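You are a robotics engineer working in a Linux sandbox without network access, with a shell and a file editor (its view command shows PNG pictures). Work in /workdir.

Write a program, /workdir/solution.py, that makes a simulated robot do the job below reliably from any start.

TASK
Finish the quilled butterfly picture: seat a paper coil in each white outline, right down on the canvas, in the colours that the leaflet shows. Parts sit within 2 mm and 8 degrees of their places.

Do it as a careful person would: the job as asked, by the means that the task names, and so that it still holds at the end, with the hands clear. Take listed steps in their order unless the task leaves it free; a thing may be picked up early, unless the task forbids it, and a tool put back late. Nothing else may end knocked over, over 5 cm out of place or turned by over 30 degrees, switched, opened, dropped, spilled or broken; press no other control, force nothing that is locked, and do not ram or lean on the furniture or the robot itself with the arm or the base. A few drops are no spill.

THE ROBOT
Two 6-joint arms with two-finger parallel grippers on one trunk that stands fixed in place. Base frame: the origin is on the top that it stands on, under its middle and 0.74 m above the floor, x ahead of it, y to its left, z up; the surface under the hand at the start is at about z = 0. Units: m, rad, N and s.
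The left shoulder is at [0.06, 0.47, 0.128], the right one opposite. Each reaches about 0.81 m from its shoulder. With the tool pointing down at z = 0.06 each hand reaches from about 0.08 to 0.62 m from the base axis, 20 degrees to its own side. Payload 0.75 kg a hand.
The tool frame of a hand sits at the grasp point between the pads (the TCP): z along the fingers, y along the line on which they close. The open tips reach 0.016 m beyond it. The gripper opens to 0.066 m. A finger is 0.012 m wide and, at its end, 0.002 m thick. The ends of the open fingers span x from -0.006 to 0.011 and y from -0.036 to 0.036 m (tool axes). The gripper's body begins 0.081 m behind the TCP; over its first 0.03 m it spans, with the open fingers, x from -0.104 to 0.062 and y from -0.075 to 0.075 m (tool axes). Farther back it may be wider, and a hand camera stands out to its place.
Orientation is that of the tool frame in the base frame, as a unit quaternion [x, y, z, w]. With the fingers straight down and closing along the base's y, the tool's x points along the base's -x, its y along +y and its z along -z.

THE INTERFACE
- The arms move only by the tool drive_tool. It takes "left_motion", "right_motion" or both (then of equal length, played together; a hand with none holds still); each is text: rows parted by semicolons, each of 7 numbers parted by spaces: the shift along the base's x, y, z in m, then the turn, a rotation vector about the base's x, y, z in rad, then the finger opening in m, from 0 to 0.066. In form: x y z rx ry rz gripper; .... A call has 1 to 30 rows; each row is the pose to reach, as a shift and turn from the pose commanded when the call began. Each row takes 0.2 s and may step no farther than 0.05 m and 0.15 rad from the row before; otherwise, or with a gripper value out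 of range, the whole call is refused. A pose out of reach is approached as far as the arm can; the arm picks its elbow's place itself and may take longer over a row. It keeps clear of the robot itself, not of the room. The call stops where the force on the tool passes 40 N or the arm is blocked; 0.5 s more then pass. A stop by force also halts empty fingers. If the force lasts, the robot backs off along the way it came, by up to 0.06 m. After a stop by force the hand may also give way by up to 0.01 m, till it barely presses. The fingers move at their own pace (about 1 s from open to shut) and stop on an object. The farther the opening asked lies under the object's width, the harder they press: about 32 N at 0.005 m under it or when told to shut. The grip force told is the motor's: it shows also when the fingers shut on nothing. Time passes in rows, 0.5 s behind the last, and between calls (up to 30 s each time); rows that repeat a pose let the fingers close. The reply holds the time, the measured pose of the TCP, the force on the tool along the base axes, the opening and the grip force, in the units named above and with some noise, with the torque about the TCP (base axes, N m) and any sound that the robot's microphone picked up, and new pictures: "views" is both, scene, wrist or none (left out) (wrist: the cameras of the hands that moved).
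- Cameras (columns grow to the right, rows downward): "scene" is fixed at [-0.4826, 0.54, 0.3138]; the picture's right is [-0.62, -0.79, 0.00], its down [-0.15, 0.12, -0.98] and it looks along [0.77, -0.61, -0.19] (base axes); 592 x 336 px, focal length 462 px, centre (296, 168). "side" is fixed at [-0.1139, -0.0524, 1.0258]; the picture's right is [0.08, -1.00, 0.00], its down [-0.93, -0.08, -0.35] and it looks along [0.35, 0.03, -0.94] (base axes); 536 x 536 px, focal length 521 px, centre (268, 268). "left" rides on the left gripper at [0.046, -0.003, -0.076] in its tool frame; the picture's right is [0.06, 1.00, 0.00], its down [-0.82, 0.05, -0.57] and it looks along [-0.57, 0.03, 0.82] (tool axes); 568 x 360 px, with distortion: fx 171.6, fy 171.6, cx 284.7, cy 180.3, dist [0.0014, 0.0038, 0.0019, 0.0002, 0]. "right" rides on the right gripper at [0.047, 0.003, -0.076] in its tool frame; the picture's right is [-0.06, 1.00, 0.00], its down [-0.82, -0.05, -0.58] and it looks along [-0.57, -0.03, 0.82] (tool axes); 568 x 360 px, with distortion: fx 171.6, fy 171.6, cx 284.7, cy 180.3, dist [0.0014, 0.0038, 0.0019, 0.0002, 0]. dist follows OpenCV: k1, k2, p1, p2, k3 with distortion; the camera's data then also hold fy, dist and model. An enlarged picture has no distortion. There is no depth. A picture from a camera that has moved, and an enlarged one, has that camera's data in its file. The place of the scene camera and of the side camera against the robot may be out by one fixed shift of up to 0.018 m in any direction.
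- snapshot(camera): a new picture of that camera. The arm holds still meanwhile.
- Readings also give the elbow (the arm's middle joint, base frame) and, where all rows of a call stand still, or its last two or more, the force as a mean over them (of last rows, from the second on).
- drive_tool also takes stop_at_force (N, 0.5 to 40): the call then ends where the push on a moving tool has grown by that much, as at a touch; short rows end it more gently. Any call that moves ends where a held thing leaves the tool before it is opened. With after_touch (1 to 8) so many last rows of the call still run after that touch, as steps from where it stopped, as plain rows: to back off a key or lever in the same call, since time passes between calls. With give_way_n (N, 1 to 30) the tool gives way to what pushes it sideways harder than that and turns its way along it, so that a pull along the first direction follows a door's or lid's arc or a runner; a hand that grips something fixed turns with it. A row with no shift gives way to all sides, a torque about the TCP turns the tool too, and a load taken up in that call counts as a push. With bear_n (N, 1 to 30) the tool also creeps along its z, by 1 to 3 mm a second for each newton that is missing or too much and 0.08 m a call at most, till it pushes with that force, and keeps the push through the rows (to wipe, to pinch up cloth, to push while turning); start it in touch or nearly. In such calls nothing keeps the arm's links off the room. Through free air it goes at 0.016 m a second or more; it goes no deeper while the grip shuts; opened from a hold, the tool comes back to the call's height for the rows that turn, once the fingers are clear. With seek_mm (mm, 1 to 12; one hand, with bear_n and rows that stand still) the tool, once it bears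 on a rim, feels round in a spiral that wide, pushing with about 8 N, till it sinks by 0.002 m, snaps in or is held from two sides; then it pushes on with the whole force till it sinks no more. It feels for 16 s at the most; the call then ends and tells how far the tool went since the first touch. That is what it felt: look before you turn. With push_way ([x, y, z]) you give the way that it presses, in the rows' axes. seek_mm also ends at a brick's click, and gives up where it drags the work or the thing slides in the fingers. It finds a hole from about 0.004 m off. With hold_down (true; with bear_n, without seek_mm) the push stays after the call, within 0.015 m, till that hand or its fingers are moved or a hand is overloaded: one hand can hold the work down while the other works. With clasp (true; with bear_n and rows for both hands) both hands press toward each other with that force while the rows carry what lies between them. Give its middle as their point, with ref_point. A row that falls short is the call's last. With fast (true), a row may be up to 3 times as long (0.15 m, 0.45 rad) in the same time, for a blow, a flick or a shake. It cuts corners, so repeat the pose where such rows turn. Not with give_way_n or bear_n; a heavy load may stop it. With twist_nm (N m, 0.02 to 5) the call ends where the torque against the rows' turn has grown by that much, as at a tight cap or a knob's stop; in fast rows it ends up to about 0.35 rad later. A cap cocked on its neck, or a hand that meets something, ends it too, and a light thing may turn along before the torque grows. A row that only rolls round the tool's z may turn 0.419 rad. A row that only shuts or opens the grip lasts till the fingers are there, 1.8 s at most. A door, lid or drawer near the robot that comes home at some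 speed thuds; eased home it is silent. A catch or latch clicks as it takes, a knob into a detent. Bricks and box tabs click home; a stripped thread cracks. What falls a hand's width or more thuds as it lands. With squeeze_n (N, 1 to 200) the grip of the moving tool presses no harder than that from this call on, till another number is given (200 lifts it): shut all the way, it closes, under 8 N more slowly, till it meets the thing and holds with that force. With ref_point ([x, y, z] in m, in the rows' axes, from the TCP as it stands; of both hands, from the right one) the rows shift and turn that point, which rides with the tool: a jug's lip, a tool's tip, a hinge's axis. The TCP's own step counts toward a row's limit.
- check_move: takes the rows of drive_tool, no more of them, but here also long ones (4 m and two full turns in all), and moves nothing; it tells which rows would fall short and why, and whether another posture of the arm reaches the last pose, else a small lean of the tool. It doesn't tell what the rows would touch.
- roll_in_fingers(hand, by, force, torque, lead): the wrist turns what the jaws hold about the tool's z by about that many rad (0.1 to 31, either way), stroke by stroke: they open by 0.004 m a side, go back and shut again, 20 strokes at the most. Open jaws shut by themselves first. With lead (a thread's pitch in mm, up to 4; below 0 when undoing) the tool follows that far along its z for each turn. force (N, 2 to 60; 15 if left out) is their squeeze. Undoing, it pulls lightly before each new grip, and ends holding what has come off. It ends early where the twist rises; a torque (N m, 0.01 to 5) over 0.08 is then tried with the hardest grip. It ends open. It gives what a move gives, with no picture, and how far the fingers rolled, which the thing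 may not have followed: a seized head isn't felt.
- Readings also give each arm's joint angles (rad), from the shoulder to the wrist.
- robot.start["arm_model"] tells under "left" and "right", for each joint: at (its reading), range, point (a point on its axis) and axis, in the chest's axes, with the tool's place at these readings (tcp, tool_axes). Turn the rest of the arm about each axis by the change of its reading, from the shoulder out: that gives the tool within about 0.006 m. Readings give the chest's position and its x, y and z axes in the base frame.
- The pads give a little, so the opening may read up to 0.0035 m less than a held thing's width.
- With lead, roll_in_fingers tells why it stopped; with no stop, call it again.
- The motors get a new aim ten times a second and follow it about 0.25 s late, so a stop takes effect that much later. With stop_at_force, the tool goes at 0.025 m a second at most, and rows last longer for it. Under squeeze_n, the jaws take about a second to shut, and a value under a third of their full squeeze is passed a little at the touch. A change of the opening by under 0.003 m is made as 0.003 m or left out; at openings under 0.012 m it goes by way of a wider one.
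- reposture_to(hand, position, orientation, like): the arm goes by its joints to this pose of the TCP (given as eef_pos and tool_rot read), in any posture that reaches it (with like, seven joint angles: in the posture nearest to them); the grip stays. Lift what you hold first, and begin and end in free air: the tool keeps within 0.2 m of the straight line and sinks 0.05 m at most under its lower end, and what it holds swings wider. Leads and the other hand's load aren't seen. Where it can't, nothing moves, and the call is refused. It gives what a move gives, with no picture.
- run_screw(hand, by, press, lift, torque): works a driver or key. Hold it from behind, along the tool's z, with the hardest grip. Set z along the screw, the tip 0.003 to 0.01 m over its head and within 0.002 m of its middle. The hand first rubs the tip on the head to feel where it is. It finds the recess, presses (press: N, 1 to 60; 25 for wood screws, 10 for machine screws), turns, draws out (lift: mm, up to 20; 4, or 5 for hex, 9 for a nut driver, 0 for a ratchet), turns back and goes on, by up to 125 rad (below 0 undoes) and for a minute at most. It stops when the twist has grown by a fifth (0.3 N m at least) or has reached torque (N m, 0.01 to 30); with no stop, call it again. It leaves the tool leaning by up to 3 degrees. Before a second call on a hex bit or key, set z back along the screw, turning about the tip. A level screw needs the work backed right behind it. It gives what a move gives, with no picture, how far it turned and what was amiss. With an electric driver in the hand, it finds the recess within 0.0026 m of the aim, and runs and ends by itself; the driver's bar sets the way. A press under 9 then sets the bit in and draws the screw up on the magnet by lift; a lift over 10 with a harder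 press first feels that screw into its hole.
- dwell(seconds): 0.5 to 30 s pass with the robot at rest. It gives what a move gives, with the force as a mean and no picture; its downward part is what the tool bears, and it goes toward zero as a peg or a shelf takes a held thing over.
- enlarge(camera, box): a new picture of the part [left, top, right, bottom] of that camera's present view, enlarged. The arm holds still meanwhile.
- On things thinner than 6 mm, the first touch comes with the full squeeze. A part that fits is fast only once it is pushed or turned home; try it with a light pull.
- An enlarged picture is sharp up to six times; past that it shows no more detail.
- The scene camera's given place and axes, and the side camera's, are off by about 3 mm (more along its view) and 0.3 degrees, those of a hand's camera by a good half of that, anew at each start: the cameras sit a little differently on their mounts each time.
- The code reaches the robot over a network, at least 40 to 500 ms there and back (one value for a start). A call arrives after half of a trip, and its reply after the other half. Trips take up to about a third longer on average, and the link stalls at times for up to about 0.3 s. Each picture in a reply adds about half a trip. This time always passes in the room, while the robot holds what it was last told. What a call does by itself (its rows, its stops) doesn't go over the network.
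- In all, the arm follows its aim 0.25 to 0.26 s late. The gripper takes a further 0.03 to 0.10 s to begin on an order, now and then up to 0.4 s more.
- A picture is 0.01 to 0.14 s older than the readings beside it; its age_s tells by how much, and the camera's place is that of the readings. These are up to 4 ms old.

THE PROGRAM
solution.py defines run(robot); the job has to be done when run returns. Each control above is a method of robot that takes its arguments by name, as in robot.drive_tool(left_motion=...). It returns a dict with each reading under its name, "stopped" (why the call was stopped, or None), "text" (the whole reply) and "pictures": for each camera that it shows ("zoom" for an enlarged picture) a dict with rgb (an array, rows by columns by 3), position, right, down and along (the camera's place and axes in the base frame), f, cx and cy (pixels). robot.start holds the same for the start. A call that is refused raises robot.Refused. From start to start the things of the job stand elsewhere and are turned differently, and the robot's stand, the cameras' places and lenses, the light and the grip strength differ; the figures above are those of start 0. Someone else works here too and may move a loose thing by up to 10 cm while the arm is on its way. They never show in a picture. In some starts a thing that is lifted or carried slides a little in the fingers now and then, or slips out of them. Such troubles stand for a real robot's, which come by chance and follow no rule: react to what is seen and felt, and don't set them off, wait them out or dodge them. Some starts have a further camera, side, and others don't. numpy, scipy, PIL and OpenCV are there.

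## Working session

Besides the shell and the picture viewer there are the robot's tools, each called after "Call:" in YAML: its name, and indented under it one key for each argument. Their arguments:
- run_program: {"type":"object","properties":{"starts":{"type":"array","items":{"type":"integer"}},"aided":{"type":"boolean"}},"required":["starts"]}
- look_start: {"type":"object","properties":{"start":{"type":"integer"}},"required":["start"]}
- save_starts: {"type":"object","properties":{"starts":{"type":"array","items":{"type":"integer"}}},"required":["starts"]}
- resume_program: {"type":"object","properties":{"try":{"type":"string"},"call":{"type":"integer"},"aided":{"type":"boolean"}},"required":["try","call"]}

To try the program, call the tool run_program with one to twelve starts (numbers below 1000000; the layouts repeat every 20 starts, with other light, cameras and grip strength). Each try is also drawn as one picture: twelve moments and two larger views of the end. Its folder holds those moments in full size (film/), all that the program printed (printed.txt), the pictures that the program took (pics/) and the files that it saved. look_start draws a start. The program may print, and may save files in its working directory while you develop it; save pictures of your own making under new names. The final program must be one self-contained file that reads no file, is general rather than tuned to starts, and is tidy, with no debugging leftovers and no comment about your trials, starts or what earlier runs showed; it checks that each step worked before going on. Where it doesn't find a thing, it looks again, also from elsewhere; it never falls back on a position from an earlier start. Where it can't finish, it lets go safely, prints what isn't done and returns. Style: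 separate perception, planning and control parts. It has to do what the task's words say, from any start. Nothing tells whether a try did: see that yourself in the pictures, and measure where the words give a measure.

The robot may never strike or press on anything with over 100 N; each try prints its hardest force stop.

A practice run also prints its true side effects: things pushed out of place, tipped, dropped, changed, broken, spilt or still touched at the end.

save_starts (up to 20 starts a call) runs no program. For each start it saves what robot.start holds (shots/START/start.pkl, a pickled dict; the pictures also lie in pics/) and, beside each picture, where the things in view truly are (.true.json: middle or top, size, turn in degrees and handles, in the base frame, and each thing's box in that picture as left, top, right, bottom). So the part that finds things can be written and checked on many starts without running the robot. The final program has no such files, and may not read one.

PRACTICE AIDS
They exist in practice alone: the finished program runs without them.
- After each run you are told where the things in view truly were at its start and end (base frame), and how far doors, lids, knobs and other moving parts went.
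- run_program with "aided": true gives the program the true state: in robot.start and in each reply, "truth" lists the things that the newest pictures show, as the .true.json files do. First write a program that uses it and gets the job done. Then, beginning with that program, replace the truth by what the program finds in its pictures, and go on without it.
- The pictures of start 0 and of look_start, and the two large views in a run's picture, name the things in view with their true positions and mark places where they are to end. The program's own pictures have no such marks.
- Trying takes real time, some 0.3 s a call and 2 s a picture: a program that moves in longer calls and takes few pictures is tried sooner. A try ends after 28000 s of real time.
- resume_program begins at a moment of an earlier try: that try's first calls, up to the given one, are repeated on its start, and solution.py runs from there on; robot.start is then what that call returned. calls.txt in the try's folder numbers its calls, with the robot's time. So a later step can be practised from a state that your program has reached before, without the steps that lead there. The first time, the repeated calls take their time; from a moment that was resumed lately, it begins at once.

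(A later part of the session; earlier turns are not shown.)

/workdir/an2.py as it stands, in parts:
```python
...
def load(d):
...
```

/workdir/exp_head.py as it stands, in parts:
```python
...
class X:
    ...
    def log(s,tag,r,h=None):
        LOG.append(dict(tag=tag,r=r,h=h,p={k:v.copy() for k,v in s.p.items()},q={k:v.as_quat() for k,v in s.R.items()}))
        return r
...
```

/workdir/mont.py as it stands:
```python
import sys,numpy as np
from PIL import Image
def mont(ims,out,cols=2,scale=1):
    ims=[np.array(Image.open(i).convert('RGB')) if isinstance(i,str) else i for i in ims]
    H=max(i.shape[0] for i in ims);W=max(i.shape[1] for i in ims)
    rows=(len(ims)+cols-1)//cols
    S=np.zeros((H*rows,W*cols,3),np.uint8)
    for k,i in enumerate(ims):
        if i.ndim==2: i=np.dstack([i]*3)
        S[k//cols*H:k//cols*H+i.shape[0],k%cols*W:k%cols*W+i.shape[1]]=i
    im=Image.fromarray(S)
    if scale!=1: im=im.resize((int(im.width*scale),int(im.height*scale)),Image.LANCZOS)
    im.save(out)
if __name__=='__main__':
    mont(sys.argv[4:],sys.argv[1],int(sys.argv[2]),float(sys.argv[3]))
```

View /workdir/start0/pics/000_side.png

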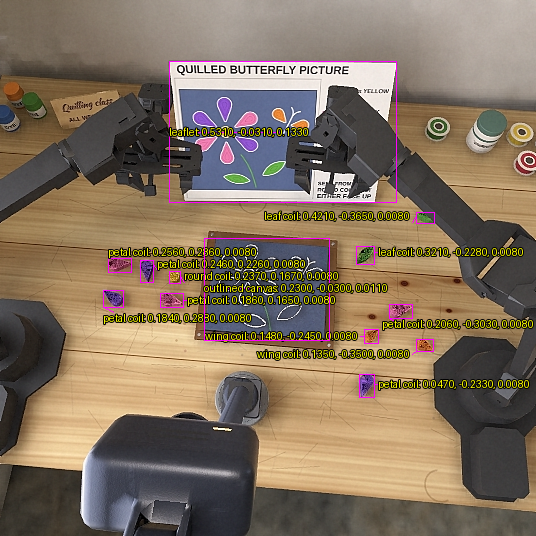

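```bash
cd /workdir; ls runs runs/009_start0 runs/009_start0/pics v; python3 -c "
import pickle
L=pickle.load(open('runs/009_start0/log.pkl','rb'))
st=L[0]['r']
print(st.keys())
for t in st['truth']: print(t)
print(st['pictures']['left'].keys())
print({k:v for k,v in st['pictures']['left'].items() if k!='rgb'})
print(st['arm_model']['left'])
print(L[3]['r']['text'])
print(L[3]['r'].keys())
print(L[1]['r']['text'])
print(L[1]['r'].keys())
"
```

```text
runs:
002_start0
003_start0
004_start0
004_start10
004_start19
005_start0
005_start3
006_start0
007_start0
008_start0
009_start0

runs/009_start0:
calls.txt
film
film.png
log.pkl
pics
printed.txt
solution.py

runs/009_start0/pics:
000_left.json
000_left.png
000_right.json
000_right.png
000_scene.json
000_scene.png
000_side.json
000_side.png
005_zoom.json
005_zoom.png
006_zoom.json
006_zoom.png
008_zoom.json
008_zoom.png
009_zoom.json
009_zoom.png
010_zoom.json
010_zoom.png
014_zoom.json
014_zoom.png
017_zoom.json
017_zoom.png
021_zoom.json
021_zoom.png
025_zoom.json
025_zoom.png
028_zoom.json
028_zoom.png
032_zoom.json
032_zoom.png
036_zoom.json
036_zoom.png
039_zoom.json
039_zoom.png
043_zoom.json
043_zoom.png
048_zoom.json
048_zoom.png
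051_zoom.json
051_zoom.png
055_zoom.json
055_zoom.png
058_zoom.json
058_zoom.png
062_zoom.json
062_zoom.png
065_zoom.json
065_zoom.png

v:
a.png
b.png
sheet_left_0.png
sheet_left_1.png
sheet_left_2.png
sheet_right_0.png
sheet_right_1.png
sheet_right_2.png
sheet_scene_0.png
sheet_scene_1.png
sheet_scene_2.png
sheet_side_0.png
sheet_side_1.png
sheet_side_2.png
dict_keys(['stopped', 'text', 'time', 'left_eef_pos', 'left_tool_rot', 'left_force', 'left_ft_torque', 'left_finger_gap', 'left_grip_force', 'left_joint angles', 'left_elbow', 'right_eef_pos', 'right_tool_rot', 'right_force', 'right_ft_torque', 'right_finger_gap', 'right_grip_force', 'right_joint angles', 'right_elbow', 'chest position', 'chest axes', 'truth', 'pictures', 'arm_model'])
{'name': 'round coil', 'centre': [0.237, 0.167, 0.008], 'size': [0.022, 0.022, 0.015], 'yaw': 118.0, 'tilt': 0, 'foot_top_z': [0.0, 0.015]}
{'name': 'petal coil', 'centre': [0.256, 0.286, 0.008], 'size': [0.046, 0.026, 0.015], 'yaw': 100.0, 'tilt': 0, 'foot_top_z': [0.0, 0.015]}
{'name': 'petal coil', 'centre': [0.184, 0.288, 0.008], 'size': [0.046, 0.026, 0.015], 'yaw': -119.0, 'tilt': 0, 'foot_top_z': [0.0, 0.015]}
{'name': 'petal coil', 'centre': [0.047, -0.233, 0.008], 'size': [0.046, 0.026, 0.015], 'yaw': -14.0, 'tilt': 0, 'foot_top_z': [0.0, 0.015]}
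{'name': 'petal coil', 'centre': [0.186, 0.165, 0.008], 'size': [0.046, 0.026, 0.015], 'yaw': 78.0, 'tilt': 0, 'foot_top_z': [0.0, 0.015]}
{'name': 'petal coil', 'centre': [0.206, -0.303, 0.008], 'size': [0.046, 0.026, 0.015], 'yaw': 108.0, 'tilt': 0, 'foot_top_z': [0.0, 0.015]}
{'name': 'petal coil', 'centre': [0.246, 0.226, 0.008], 'size': [0.046, 0.026, 0.015], 'yaw': 13.0, 'tilt': 0, 'foot_top_z': [0.0, 0.015]}
{'name': 'leaf coil', 'centre': [0.321, -0.228, 0.008], 'size': [0.052, 0.021, 0.015], 'yaw': 139.0, 'tilt': 0, 'foot_top_z': [0.0, 0.015]}
{'name': 'leaf coil', 'centre': [0.421, -0.365, 0.008], 'size': [0.052, 0.021, 0.015], 'yaw': -98.0, 'tilt': 0, 'foot_top_z': [0.0, 0.015]}
{'name': 'wing coil', 'centre': [0.148, -0.245, 0.008], 'size': [0.032, 0.021, 0.015], 'yaw': 134.0, 'tilt': 0, 'foot_top_z': [0.0, 0.015]}
{'name': 'wing coil', 'centre': [0.135, -0.35, 0.008], 'size': [0.032, 0.021, 0.015], 'yaw': 63.0, 'tilt': 0, 'foot_top_z': [0.0, 0.015]}
{'name': 'leaflet', 'centre': [0.531, -0.031, 0.133], 'size': [0.42, 0.193, 0.265], 'yaw': -86.0, 'tilt': 0, 'foot_top_z': [0.0, 0.265]}
{'name': 'outlined canvas', 'centre': [0.23, -0.03, 0.011], 'size': [0.24, 0.2, 0.022], 'yaw': -90.0, 'tilt': 0, 'foot_top_z': [0.0, 0.022]}
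{'name': 'dye tub', 'centre': [0.66, 0.27, 0.027], 'size': [0.04, 0.04, 0.053], 'yaw': -105.0, 'tilt': 0, 'foot_top_z': [0.0, 0.053]}
dict_keys(['position', 'right', 'down', 'along', 'f', 'cx', 'cy', 'fy', 'dist', 'model', 'age_s', 'rgb'])
{'position': array([0.2679, 0.1603, 0.3335]), 'right': array([-0.0597,  0.9982,  0.0093]), 'down': array([0.8204, 0.0437, 0.5701]), 'along': array([ 0.5687,  0.0417, -0.8215]), 'f': 171.6, 'cx': 284.7, 'cy': 180.3, 'fy': 171.6, 'dist': array([0.0014, 0.0038, 0.0019, 0.0002, 0.    ]), 'model': 'radial', 'age_s': 0.028}
{'at': [0.87773, 0.14853, 0.0, 1.28805, 0.00052, 1.71775, 0.87581], 'range': [[-3.05433, 3.05433], [-1.81514, 1.22173], [0.0, 0.0], [0.03491, 3.10669], [-3.05433, 3.05433], [-1.8326, 2.19911], [-3.05433, 3.05433]], 'point': [[0.06, 0.47, -0.048], [0.06, 0.47, 0.0], [0.06, 0.47, 0.0], [0.126, 0.3906, 0.2879], [0.2526, 0.2381, 0.3147], [0.3159, 0.1619, 0.3281], [0.315, 0.1629, 0.2233]], 'axis': [[0.0, 0.0, -1.0], [0.7693, 0.6389, 0.0], [0.0, 0.0, 0.0], [0.7693, 0.6389, 0.0], [-0.6332, 0.7623, -0.1338], [0.7693, 0.6389, -0.0005], [0.0086, -0.0095, 0.9999]], 'slides': [False, False, False, False, False, False, False], 'tcp': [0.3143, 0.1638, 0.1283], 'tool_axes': [[-1.0, 0.0011, 0.0078], [0.0011, 1.0, 0.0095], [-0.0078, 0.0095, -0.9999]]}
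6.34 times; it has an f, cx and cy of its own
dict_keys(['stopped', 'text', '6.34 times; it has an f, cx and cy of its own', 'truth', 'pictures'])
time: 5.0
left_eef_pos: [0.2499, 0.2497, 0.1012]
left_tool_rot: [0.182, 0.983, 0.002, -0.002]
left_force: [0.9, -1.4, 3.6]
left_ft_torque: [0.18, 0.13, 0.02]
left_finger_gap: 0.0659
left_grip_force: 0.2
left_joint angles: [0.859, -0.122, 0.0, 2.149, 0.0, 1.122, 0.492]
left_elbow: [0.0748, 0.4529, 0.4328]
right_eef_pos: [0.2211, -0.2986, 0.2147]
right_tool_rot: [0.0, 1.0, -0.01, -0.009]
right_force: [3.9, 5.4, 3.1]
right_ft_torque: [-0.2, 0.12, -0.02]
right_finger_gap: 0.0659
right_grip_force: 0.1
right_joint angles: [0.815, -0.393, 0.0, 2.009, 0.0, 1.552, 0.813]
right_elbow: [0.0191, -0.5129, 0.428]
left joints allow a turn about the tool's z of: [3.491, -2.443]
chest position: [0.0, 0.0, 0.1281]
chest axes: [[1.0, 0.0, 0.0], [0.0, 1.0, 0.0], [0.0, 0.0, 1.0]]
dict_keys(['stopped', 'text', 'time', 'left_eef_pos', 'left_tool_rot', 'left_force', 'left_ft_torque', 'left_finger_gap', 'left_grip_force', 'left_joint angles', 'left_elbow', 'right_eef_pos', 'right_tool_rot', 'right_force', 'right_ft_torque', 'right_finger_gap', 'right_grip_force', 'right_joint angles', 'right_elbow', "left joints allow a turn about the tool's z of", 'chest position', 'chest axes', 'truth', 'pictures'])
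```

```bash
cd /workdir; python3 mont.py v/a.png 2 1.3 runs/009_start0/pics/000_left.png runs/009_start0/pics/000_right.png runs/009_start0/pics/014_zoom.png runs/009_start0/pics/028_zoom.png runs/009_start0/pics/048_zoom.png runs/009_start0/pics/065_zoom.png
```

```text
(no output)
```

View /workdir/v/a.png

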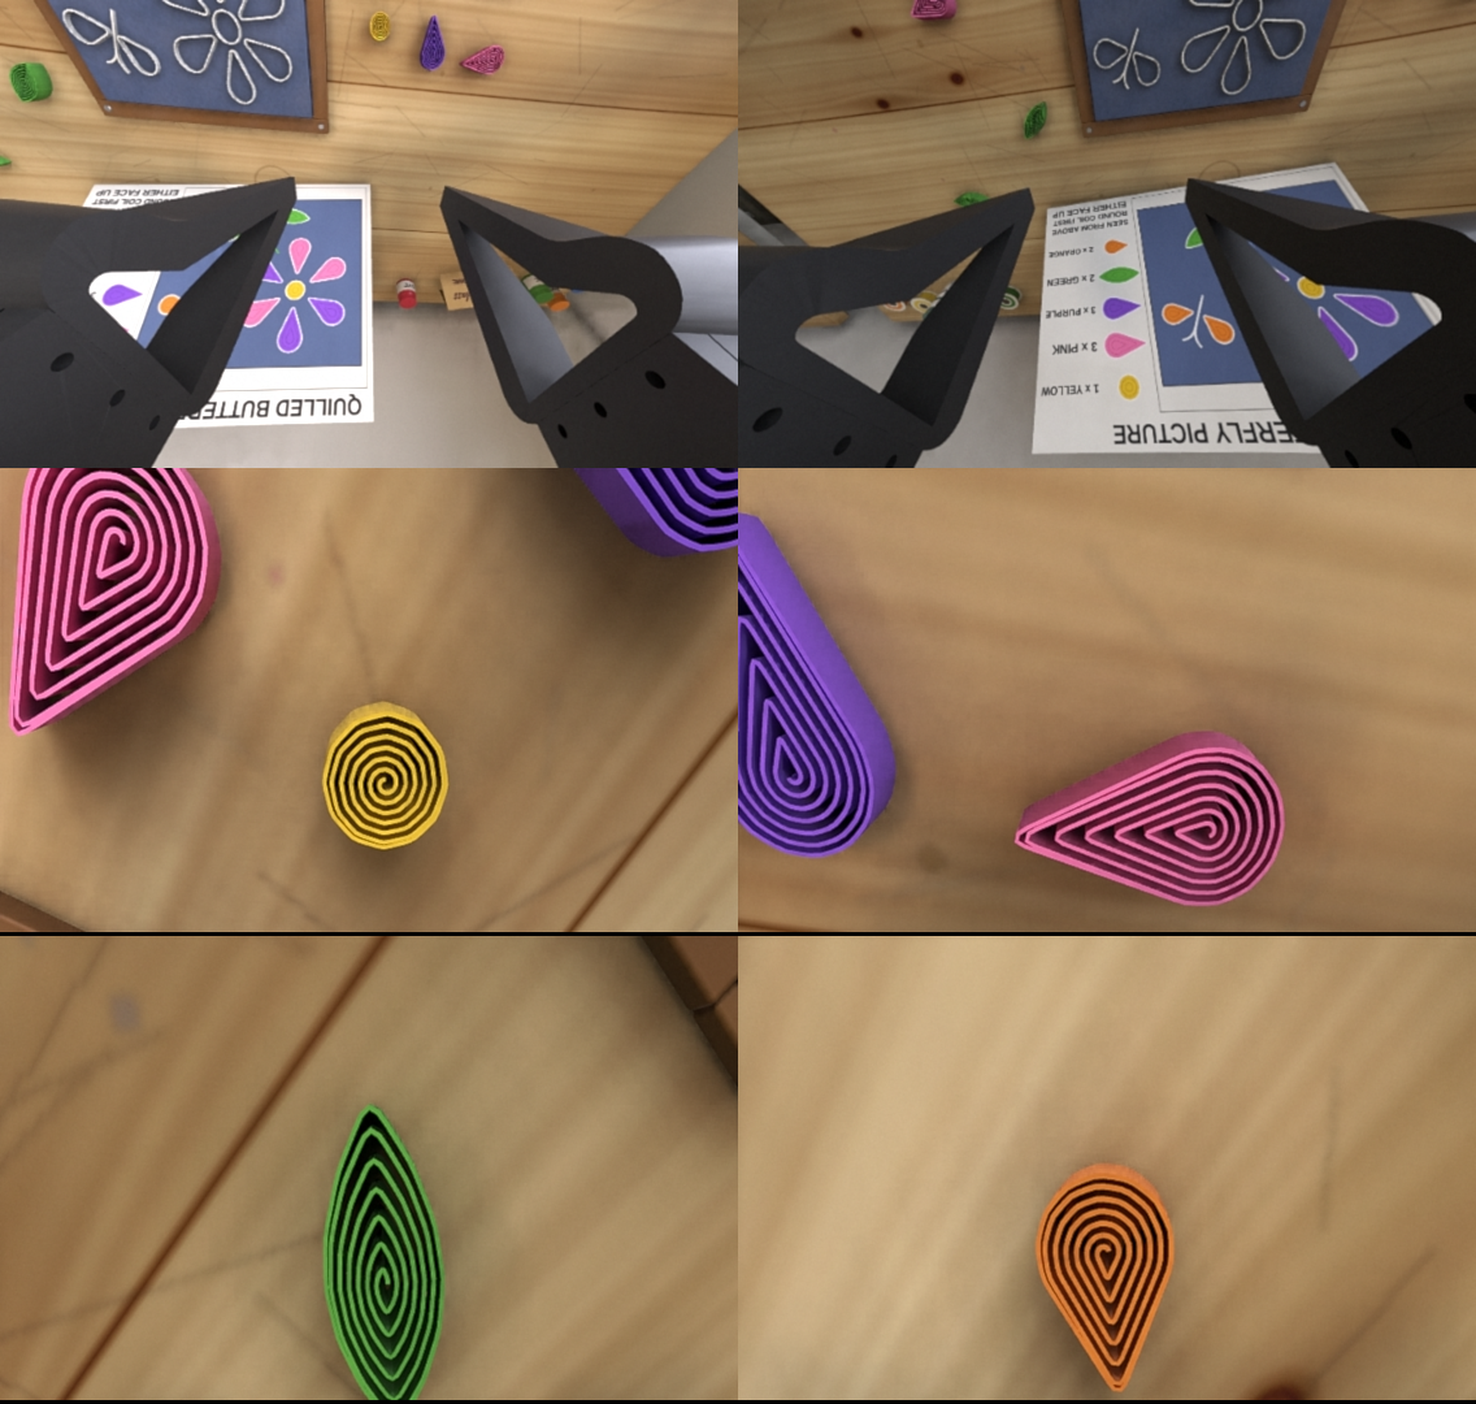

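```bash
cd /workdir; python3 -c "
import pickle,numpy as np,json,glob
np.set_printoptions(precision=4,suppress=True,linewidth=200)
for s in range(20):
    st=pickle.load(open(f'shots/{s}/start.pkl','rb'))
    p=st['pictures']['left'];m=st['arm_model']['left']
    print(s,np.array(st['chest position']),np.array(st['chest axes'])[0],m['point'][1],p['f'],p.get('fy'),p['cx'],p['cy'],p.get('dist'),p['rgb'].shape,np.array(st['left_eef_pos']),np.array(st['right_eef_pos']))
print(np.load('g.npy'))
"; ls shots/0 shots/0/pics; cat ba2.py
```

```text
0 [0.     0.     0.1281] [1.     0.0004 0.    ] [0.06, 0.47, 0.0] 171.6 171.6 284.7 180.3 [0.0014 0.0038 0.0019 0.0002 0.    ] (360, 568, 3) [0.3141 0.164  0.2564] [ 0.3324 -0.1222  0.2545]
1 [0.0001 0.     0.1281] [1.     0.0004 0.    ] [0.06, 0.47, 0.0] 171.6 171.6 284.7 180.3 [0.0014 0.0038 0.0019 0.0002 0.    ] (360, 568, 3) [0.3041 0.1815 0.264 ] [ 0.2818 -0.0685  0.266 ]
2 [0.0001 0.     0.128 ] [1. 0. 0.] [0.06, 0.47, 0.0] 171.6 171.6 284.7 180.3 [0.0014 0.0038 0.0019 0.0002 0.    ] (360, 568, 3) [0.3225 0.1469 0.2408] [ 0.3348 -0.1152  0.2134]
3 [0.0001 0.     0.1281] [1.     0.0004 0.    ] [0.06, 0.47, 0.0] 171.6 171.6 284.7 180.3 [0.0014 0.0038 0.0019 0.0002 0.    ] (360, 568, 3) [0.3459 0.2357 0.2476] [ 0.3419 -0.0924  0.2126]
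4 [ 0.0001 -0.0001  0.128 ] [1.     0.0004 0.    ] [0.06, 0.47, 0.0] 171.6 171.6 284.7 180.3 [0.0014 0.0038 0.0019 0.0002 0.    ] (360, 568, 3) [0.3364 0.2496 0.2754] [ 0.2817 -0.0692  0.2488]
5 [ 0.    -0.     0.128] [1. 0. 0.] [0.06, 0.47, 0.0] 171.6 171.6 284.7 180.3 [0.0014 0.0038 0.0019 0.0002 0.    ] (360, 568, 3) [0.3317 0.1245 0.2138] [ 0.3293 -0.1288  0.2132]
6 [-0.0001 -0.0002  0.128 ] [1. 0. 0.] [0.06, 0.47, 0.0] 171.6 171.6 284.7 180.3 [0.0014 0.0038 0.0019 0.0002 0.    ] (360, 568, 3) [0.3174 0.3842 0.2965] [0.2899 0.0105 0.2113]
7 [-0.     -0.      0.1282] [1. 0. 0.] [0.06, 0.47, 0.0] 171.6 171.6 284.7 180.3 [0.0014 0.0038 0.0019 0.0002 0.    ] (360, 568, 3) [0.3571 0.2181 0.2365] [ 0.3305 -0.1265  0.2132]
8 [-0.0001  0.0002  0.1279] [1. 0. 0.] [0.06, 0.47, 0.0] 171.6 171.6 284.7 180.3 [0.0014 0.0038 0.0019 0.0002 0.    ] (360, 568, 3) [0.3424 0.0919 0.2126] [ 0.3072 -0.1754  0.2936]
9 [-0.      0.0001  0.128 ] [1.     0.0004 0.    ] [0.06, 0.47, 0.0] 171.6 171.6 284.7 180.3 [0.0014 0.0038 0.0019 0.0002 0.    ] (360, 568, 3) [0.2749 0.2238 0.3198] [ 0.2799 -0.0761  0.2481]
10 [-0.     -0.      0.1279] [1.     0.0004 0.    ] [0.06, 0.47, 0.0] 171.6 171.6 284.7 180.3 [0.0014 0.0038 0.0019 0.0002 0.    ] (360, 568, 3) [0.3758 0.2867 0.2482] [ 0.2896 -0.0212  0.2607]
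11 [-0.0001 -0.0001  0.1281] [1.     0.0004 0.    ] [0.06, 0.47, 0.0] 171.6 171.6 284.7 180.3 [0.0014 0.0038 0.0019 0.0002 0.    ] (360, 568, 3) [0.3195 0.1534 0.2837] [ 0.342  -0.0915  0.2127]
12 [-0.      0.0001  0.1281] [1.     0.0004 0.    ] [0.06, 0.47, 0.0] 171.6 171.6 284.7 180.3 [0.0014 0.0038 0.0019 0.0002 0.    ] (360, 568, 3) [0.3243 0.2649 0.291 ] [ 0.2861 -0.0464  0.2123]
13 [ 0.     -0.0002  0.128 ] [1.     0.0004 0.    ] [0.06, 0.47, 0.0] 171.6 171.6 284.7 180.3 [0.0014 0.0038 0.0019 0.0002 0.    ] (360, 568, 3) [0.3437 0.2386 0.2139] [ 0.2877 -0.0366  0.2115]
14 [0.0001 0.0001 0.1279] [1.     0.0004 0.    ] [0.06, 0.47, 0.0] 171.6 171.6 284.7 180.3 [0.0014 0.0038 0.0019 0.0002 0.    ] (360, 568, 3) [0.3214 0.3666 0.3002] [ 0.2893 -0.0253  0.2579]
15 [0.0001 0.0001 0.1281] [1.     0.0004 0.    ] [0.06, 0.47, 0.0] 171.6 171.6 284.7 180.3 [0.0014 0.0038 0.0019 0.0002 0.    ] (360, 568, 3) [0.3343 0.1178 0.2132] [ 0.3329 -0.121   0.2606]
16 [-0.      0.0001  0.128 ] [1. 0. 0.] [0.06, 0.47, 0.0] 171.6 171.6 284.7 180.3 [0.0014 0.0038 0.0019 0.0002 0.    ] (360, 568, 3) [0.3312 0.256  0.2828] [ 0.2893 -0.0194  0.2123]
17 [ 0.0001 -0.      0.128 ] [1.     0.0004 0.    ] [0.06, 0.47, 0.0] 171.6 171.6 284.7 180.3 [0.0014 0.0038 0.0019 0.0002 0.    ] (360, 568, 3) [0.3613 0.2114 0.2134] [ 0.2804 -0.0747  0.2558]
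18 [-0.0001  0.0001  0.1281] [1.     0.0004 0.    ] [0.06, 0.47, 0.0] 171.6 171.6 284.7 180.3 [0.0014 0.0038 0.0019 0.0002 0.    ] (360, 568, 3) [0.3388 0.2454 0.2139] [ 0.3511 -0.0468  0.2114]
19 [-0.0001 -0.0001  0.1279] [1.     0.0004 0.    ] [0.06, 0.47, 0.0] 171.6 171.6 284.7 180.3 [0.0014 0.0038 0.0019 0.0002 0.    ] (360, 568, 3) [0.3709 0.1939 0.2135] [ 0.3433 -0.087   0.2127]
[ 12.2095  14.3125  31.236    2.9261  11.7696  19.9842   2.939   11.6858  24.784    2.5156   1.0585   5.1972  18.     -42.4017  22.3954   0.2414 -42.3985  74.6134   4.7124 -87.6008  48.5104   5.7589
 -87.5894  -3.6991   6.8066 -42.427  -29.8087   7.8534   2.8104  -3.7338   8.9      2.8458  48.5004   3.6644  53.6676  57.6271  -0.8729  99.1201  36.4291   3.1422  47.1983 -52.2288   0.6077 -25.3345
 -75.2796  -0.178 ]
shots/0:
pics
start.pkl

shots/0/pics:
000_left.json
000_left.png
000_left.true.json
000_right.json
000_right.png
000_right.true.json
000_scene.json
000_scene.png
000_scene.true.json
000_side.json
000_side.png
000_side.true.json
from ba import *
V=pickle.load(open('V.pkl','rb'));g=g0.copy()
import os
if os.path.exists('g.npy'): g=np.load('g.npy')
def resid(g,M,v,cam):
    o=v['o'];X=pts(g,M,o['foot'])[o['idx']]
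    r=((cam.proj(X)-o['uv'])*o['n']).sum(1)
    B=M[3].copy();B[:,2]=(22-g[11])*1e-3
    return np.r_[r,((cam.proj(B[o['b']])-o['buv'])*o['bn']).sum(1)]
for it in range(6):
    M=model(g);H=np.zeros((len(g),)*2);b=np.zeros(len(g));Ms=[]
    for k in range(len(g)):
        g1=g.copy();g1[k]+=1e-4;Ms.append((g1,model(g1)))
    med=[]
    for v in V:
        v['cam'],v['o']=fit(v['cam'],g,[3]);cam=v['cam'];o=v['o']
        B=M[3].copy();B[:,2]=(22-g[11])*1e-3
        ch=cv2.GaussianBlur(cam.rgb[...,2].astype(np.float32)-cam.rgb[...,0],(0,0),.7)
        uv,n,s=edges(cam,ch,B,M[4],np.cross(M[4],[0,0,1]),4);ok=(s>15)&(((cam.pos-B)*M[4]).sum(1)<0)
        o['b']=np.flatnonzero(ok);o['buv']=uv[ok];o['bn']=n[ok]
        r=resid(g,M,v,cam);w=1/(1+(r/.6)**2)
        Jg=np.array([(resid(a,m,v,cam)-r)/1e-4 for a,m in Ms]).T
        Jc=np.array([(resid(g,M,v,cam.moved(d*1e-6))-r)/1e-6 for d in np.eye(6)]).T
        Jg*=w[:,None]**.5;Jc*=w[:,None]**.5;rw=r*w**.5
        Q,_=np.linalg.qr(Jc);Jg-=Q@(Q.T@Jg);rw-=Q@(Q.T@rw)
        H+=Jg.T@Jg;b+=Jg.T@rw;med.append(np.median(np.abs(r)))
    g-=np.linalg.solve(H+1e-3*np.eye(len(g)),b)
    print(it,np.median(med),g[:13])
G=g[13:].reshape(-1,3).copy();G[:,2]=np.degrees(G[:,2]);print(G)
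np.save('g.npy',g);pickle.dump(V,open('V.pkl','wb'))
```

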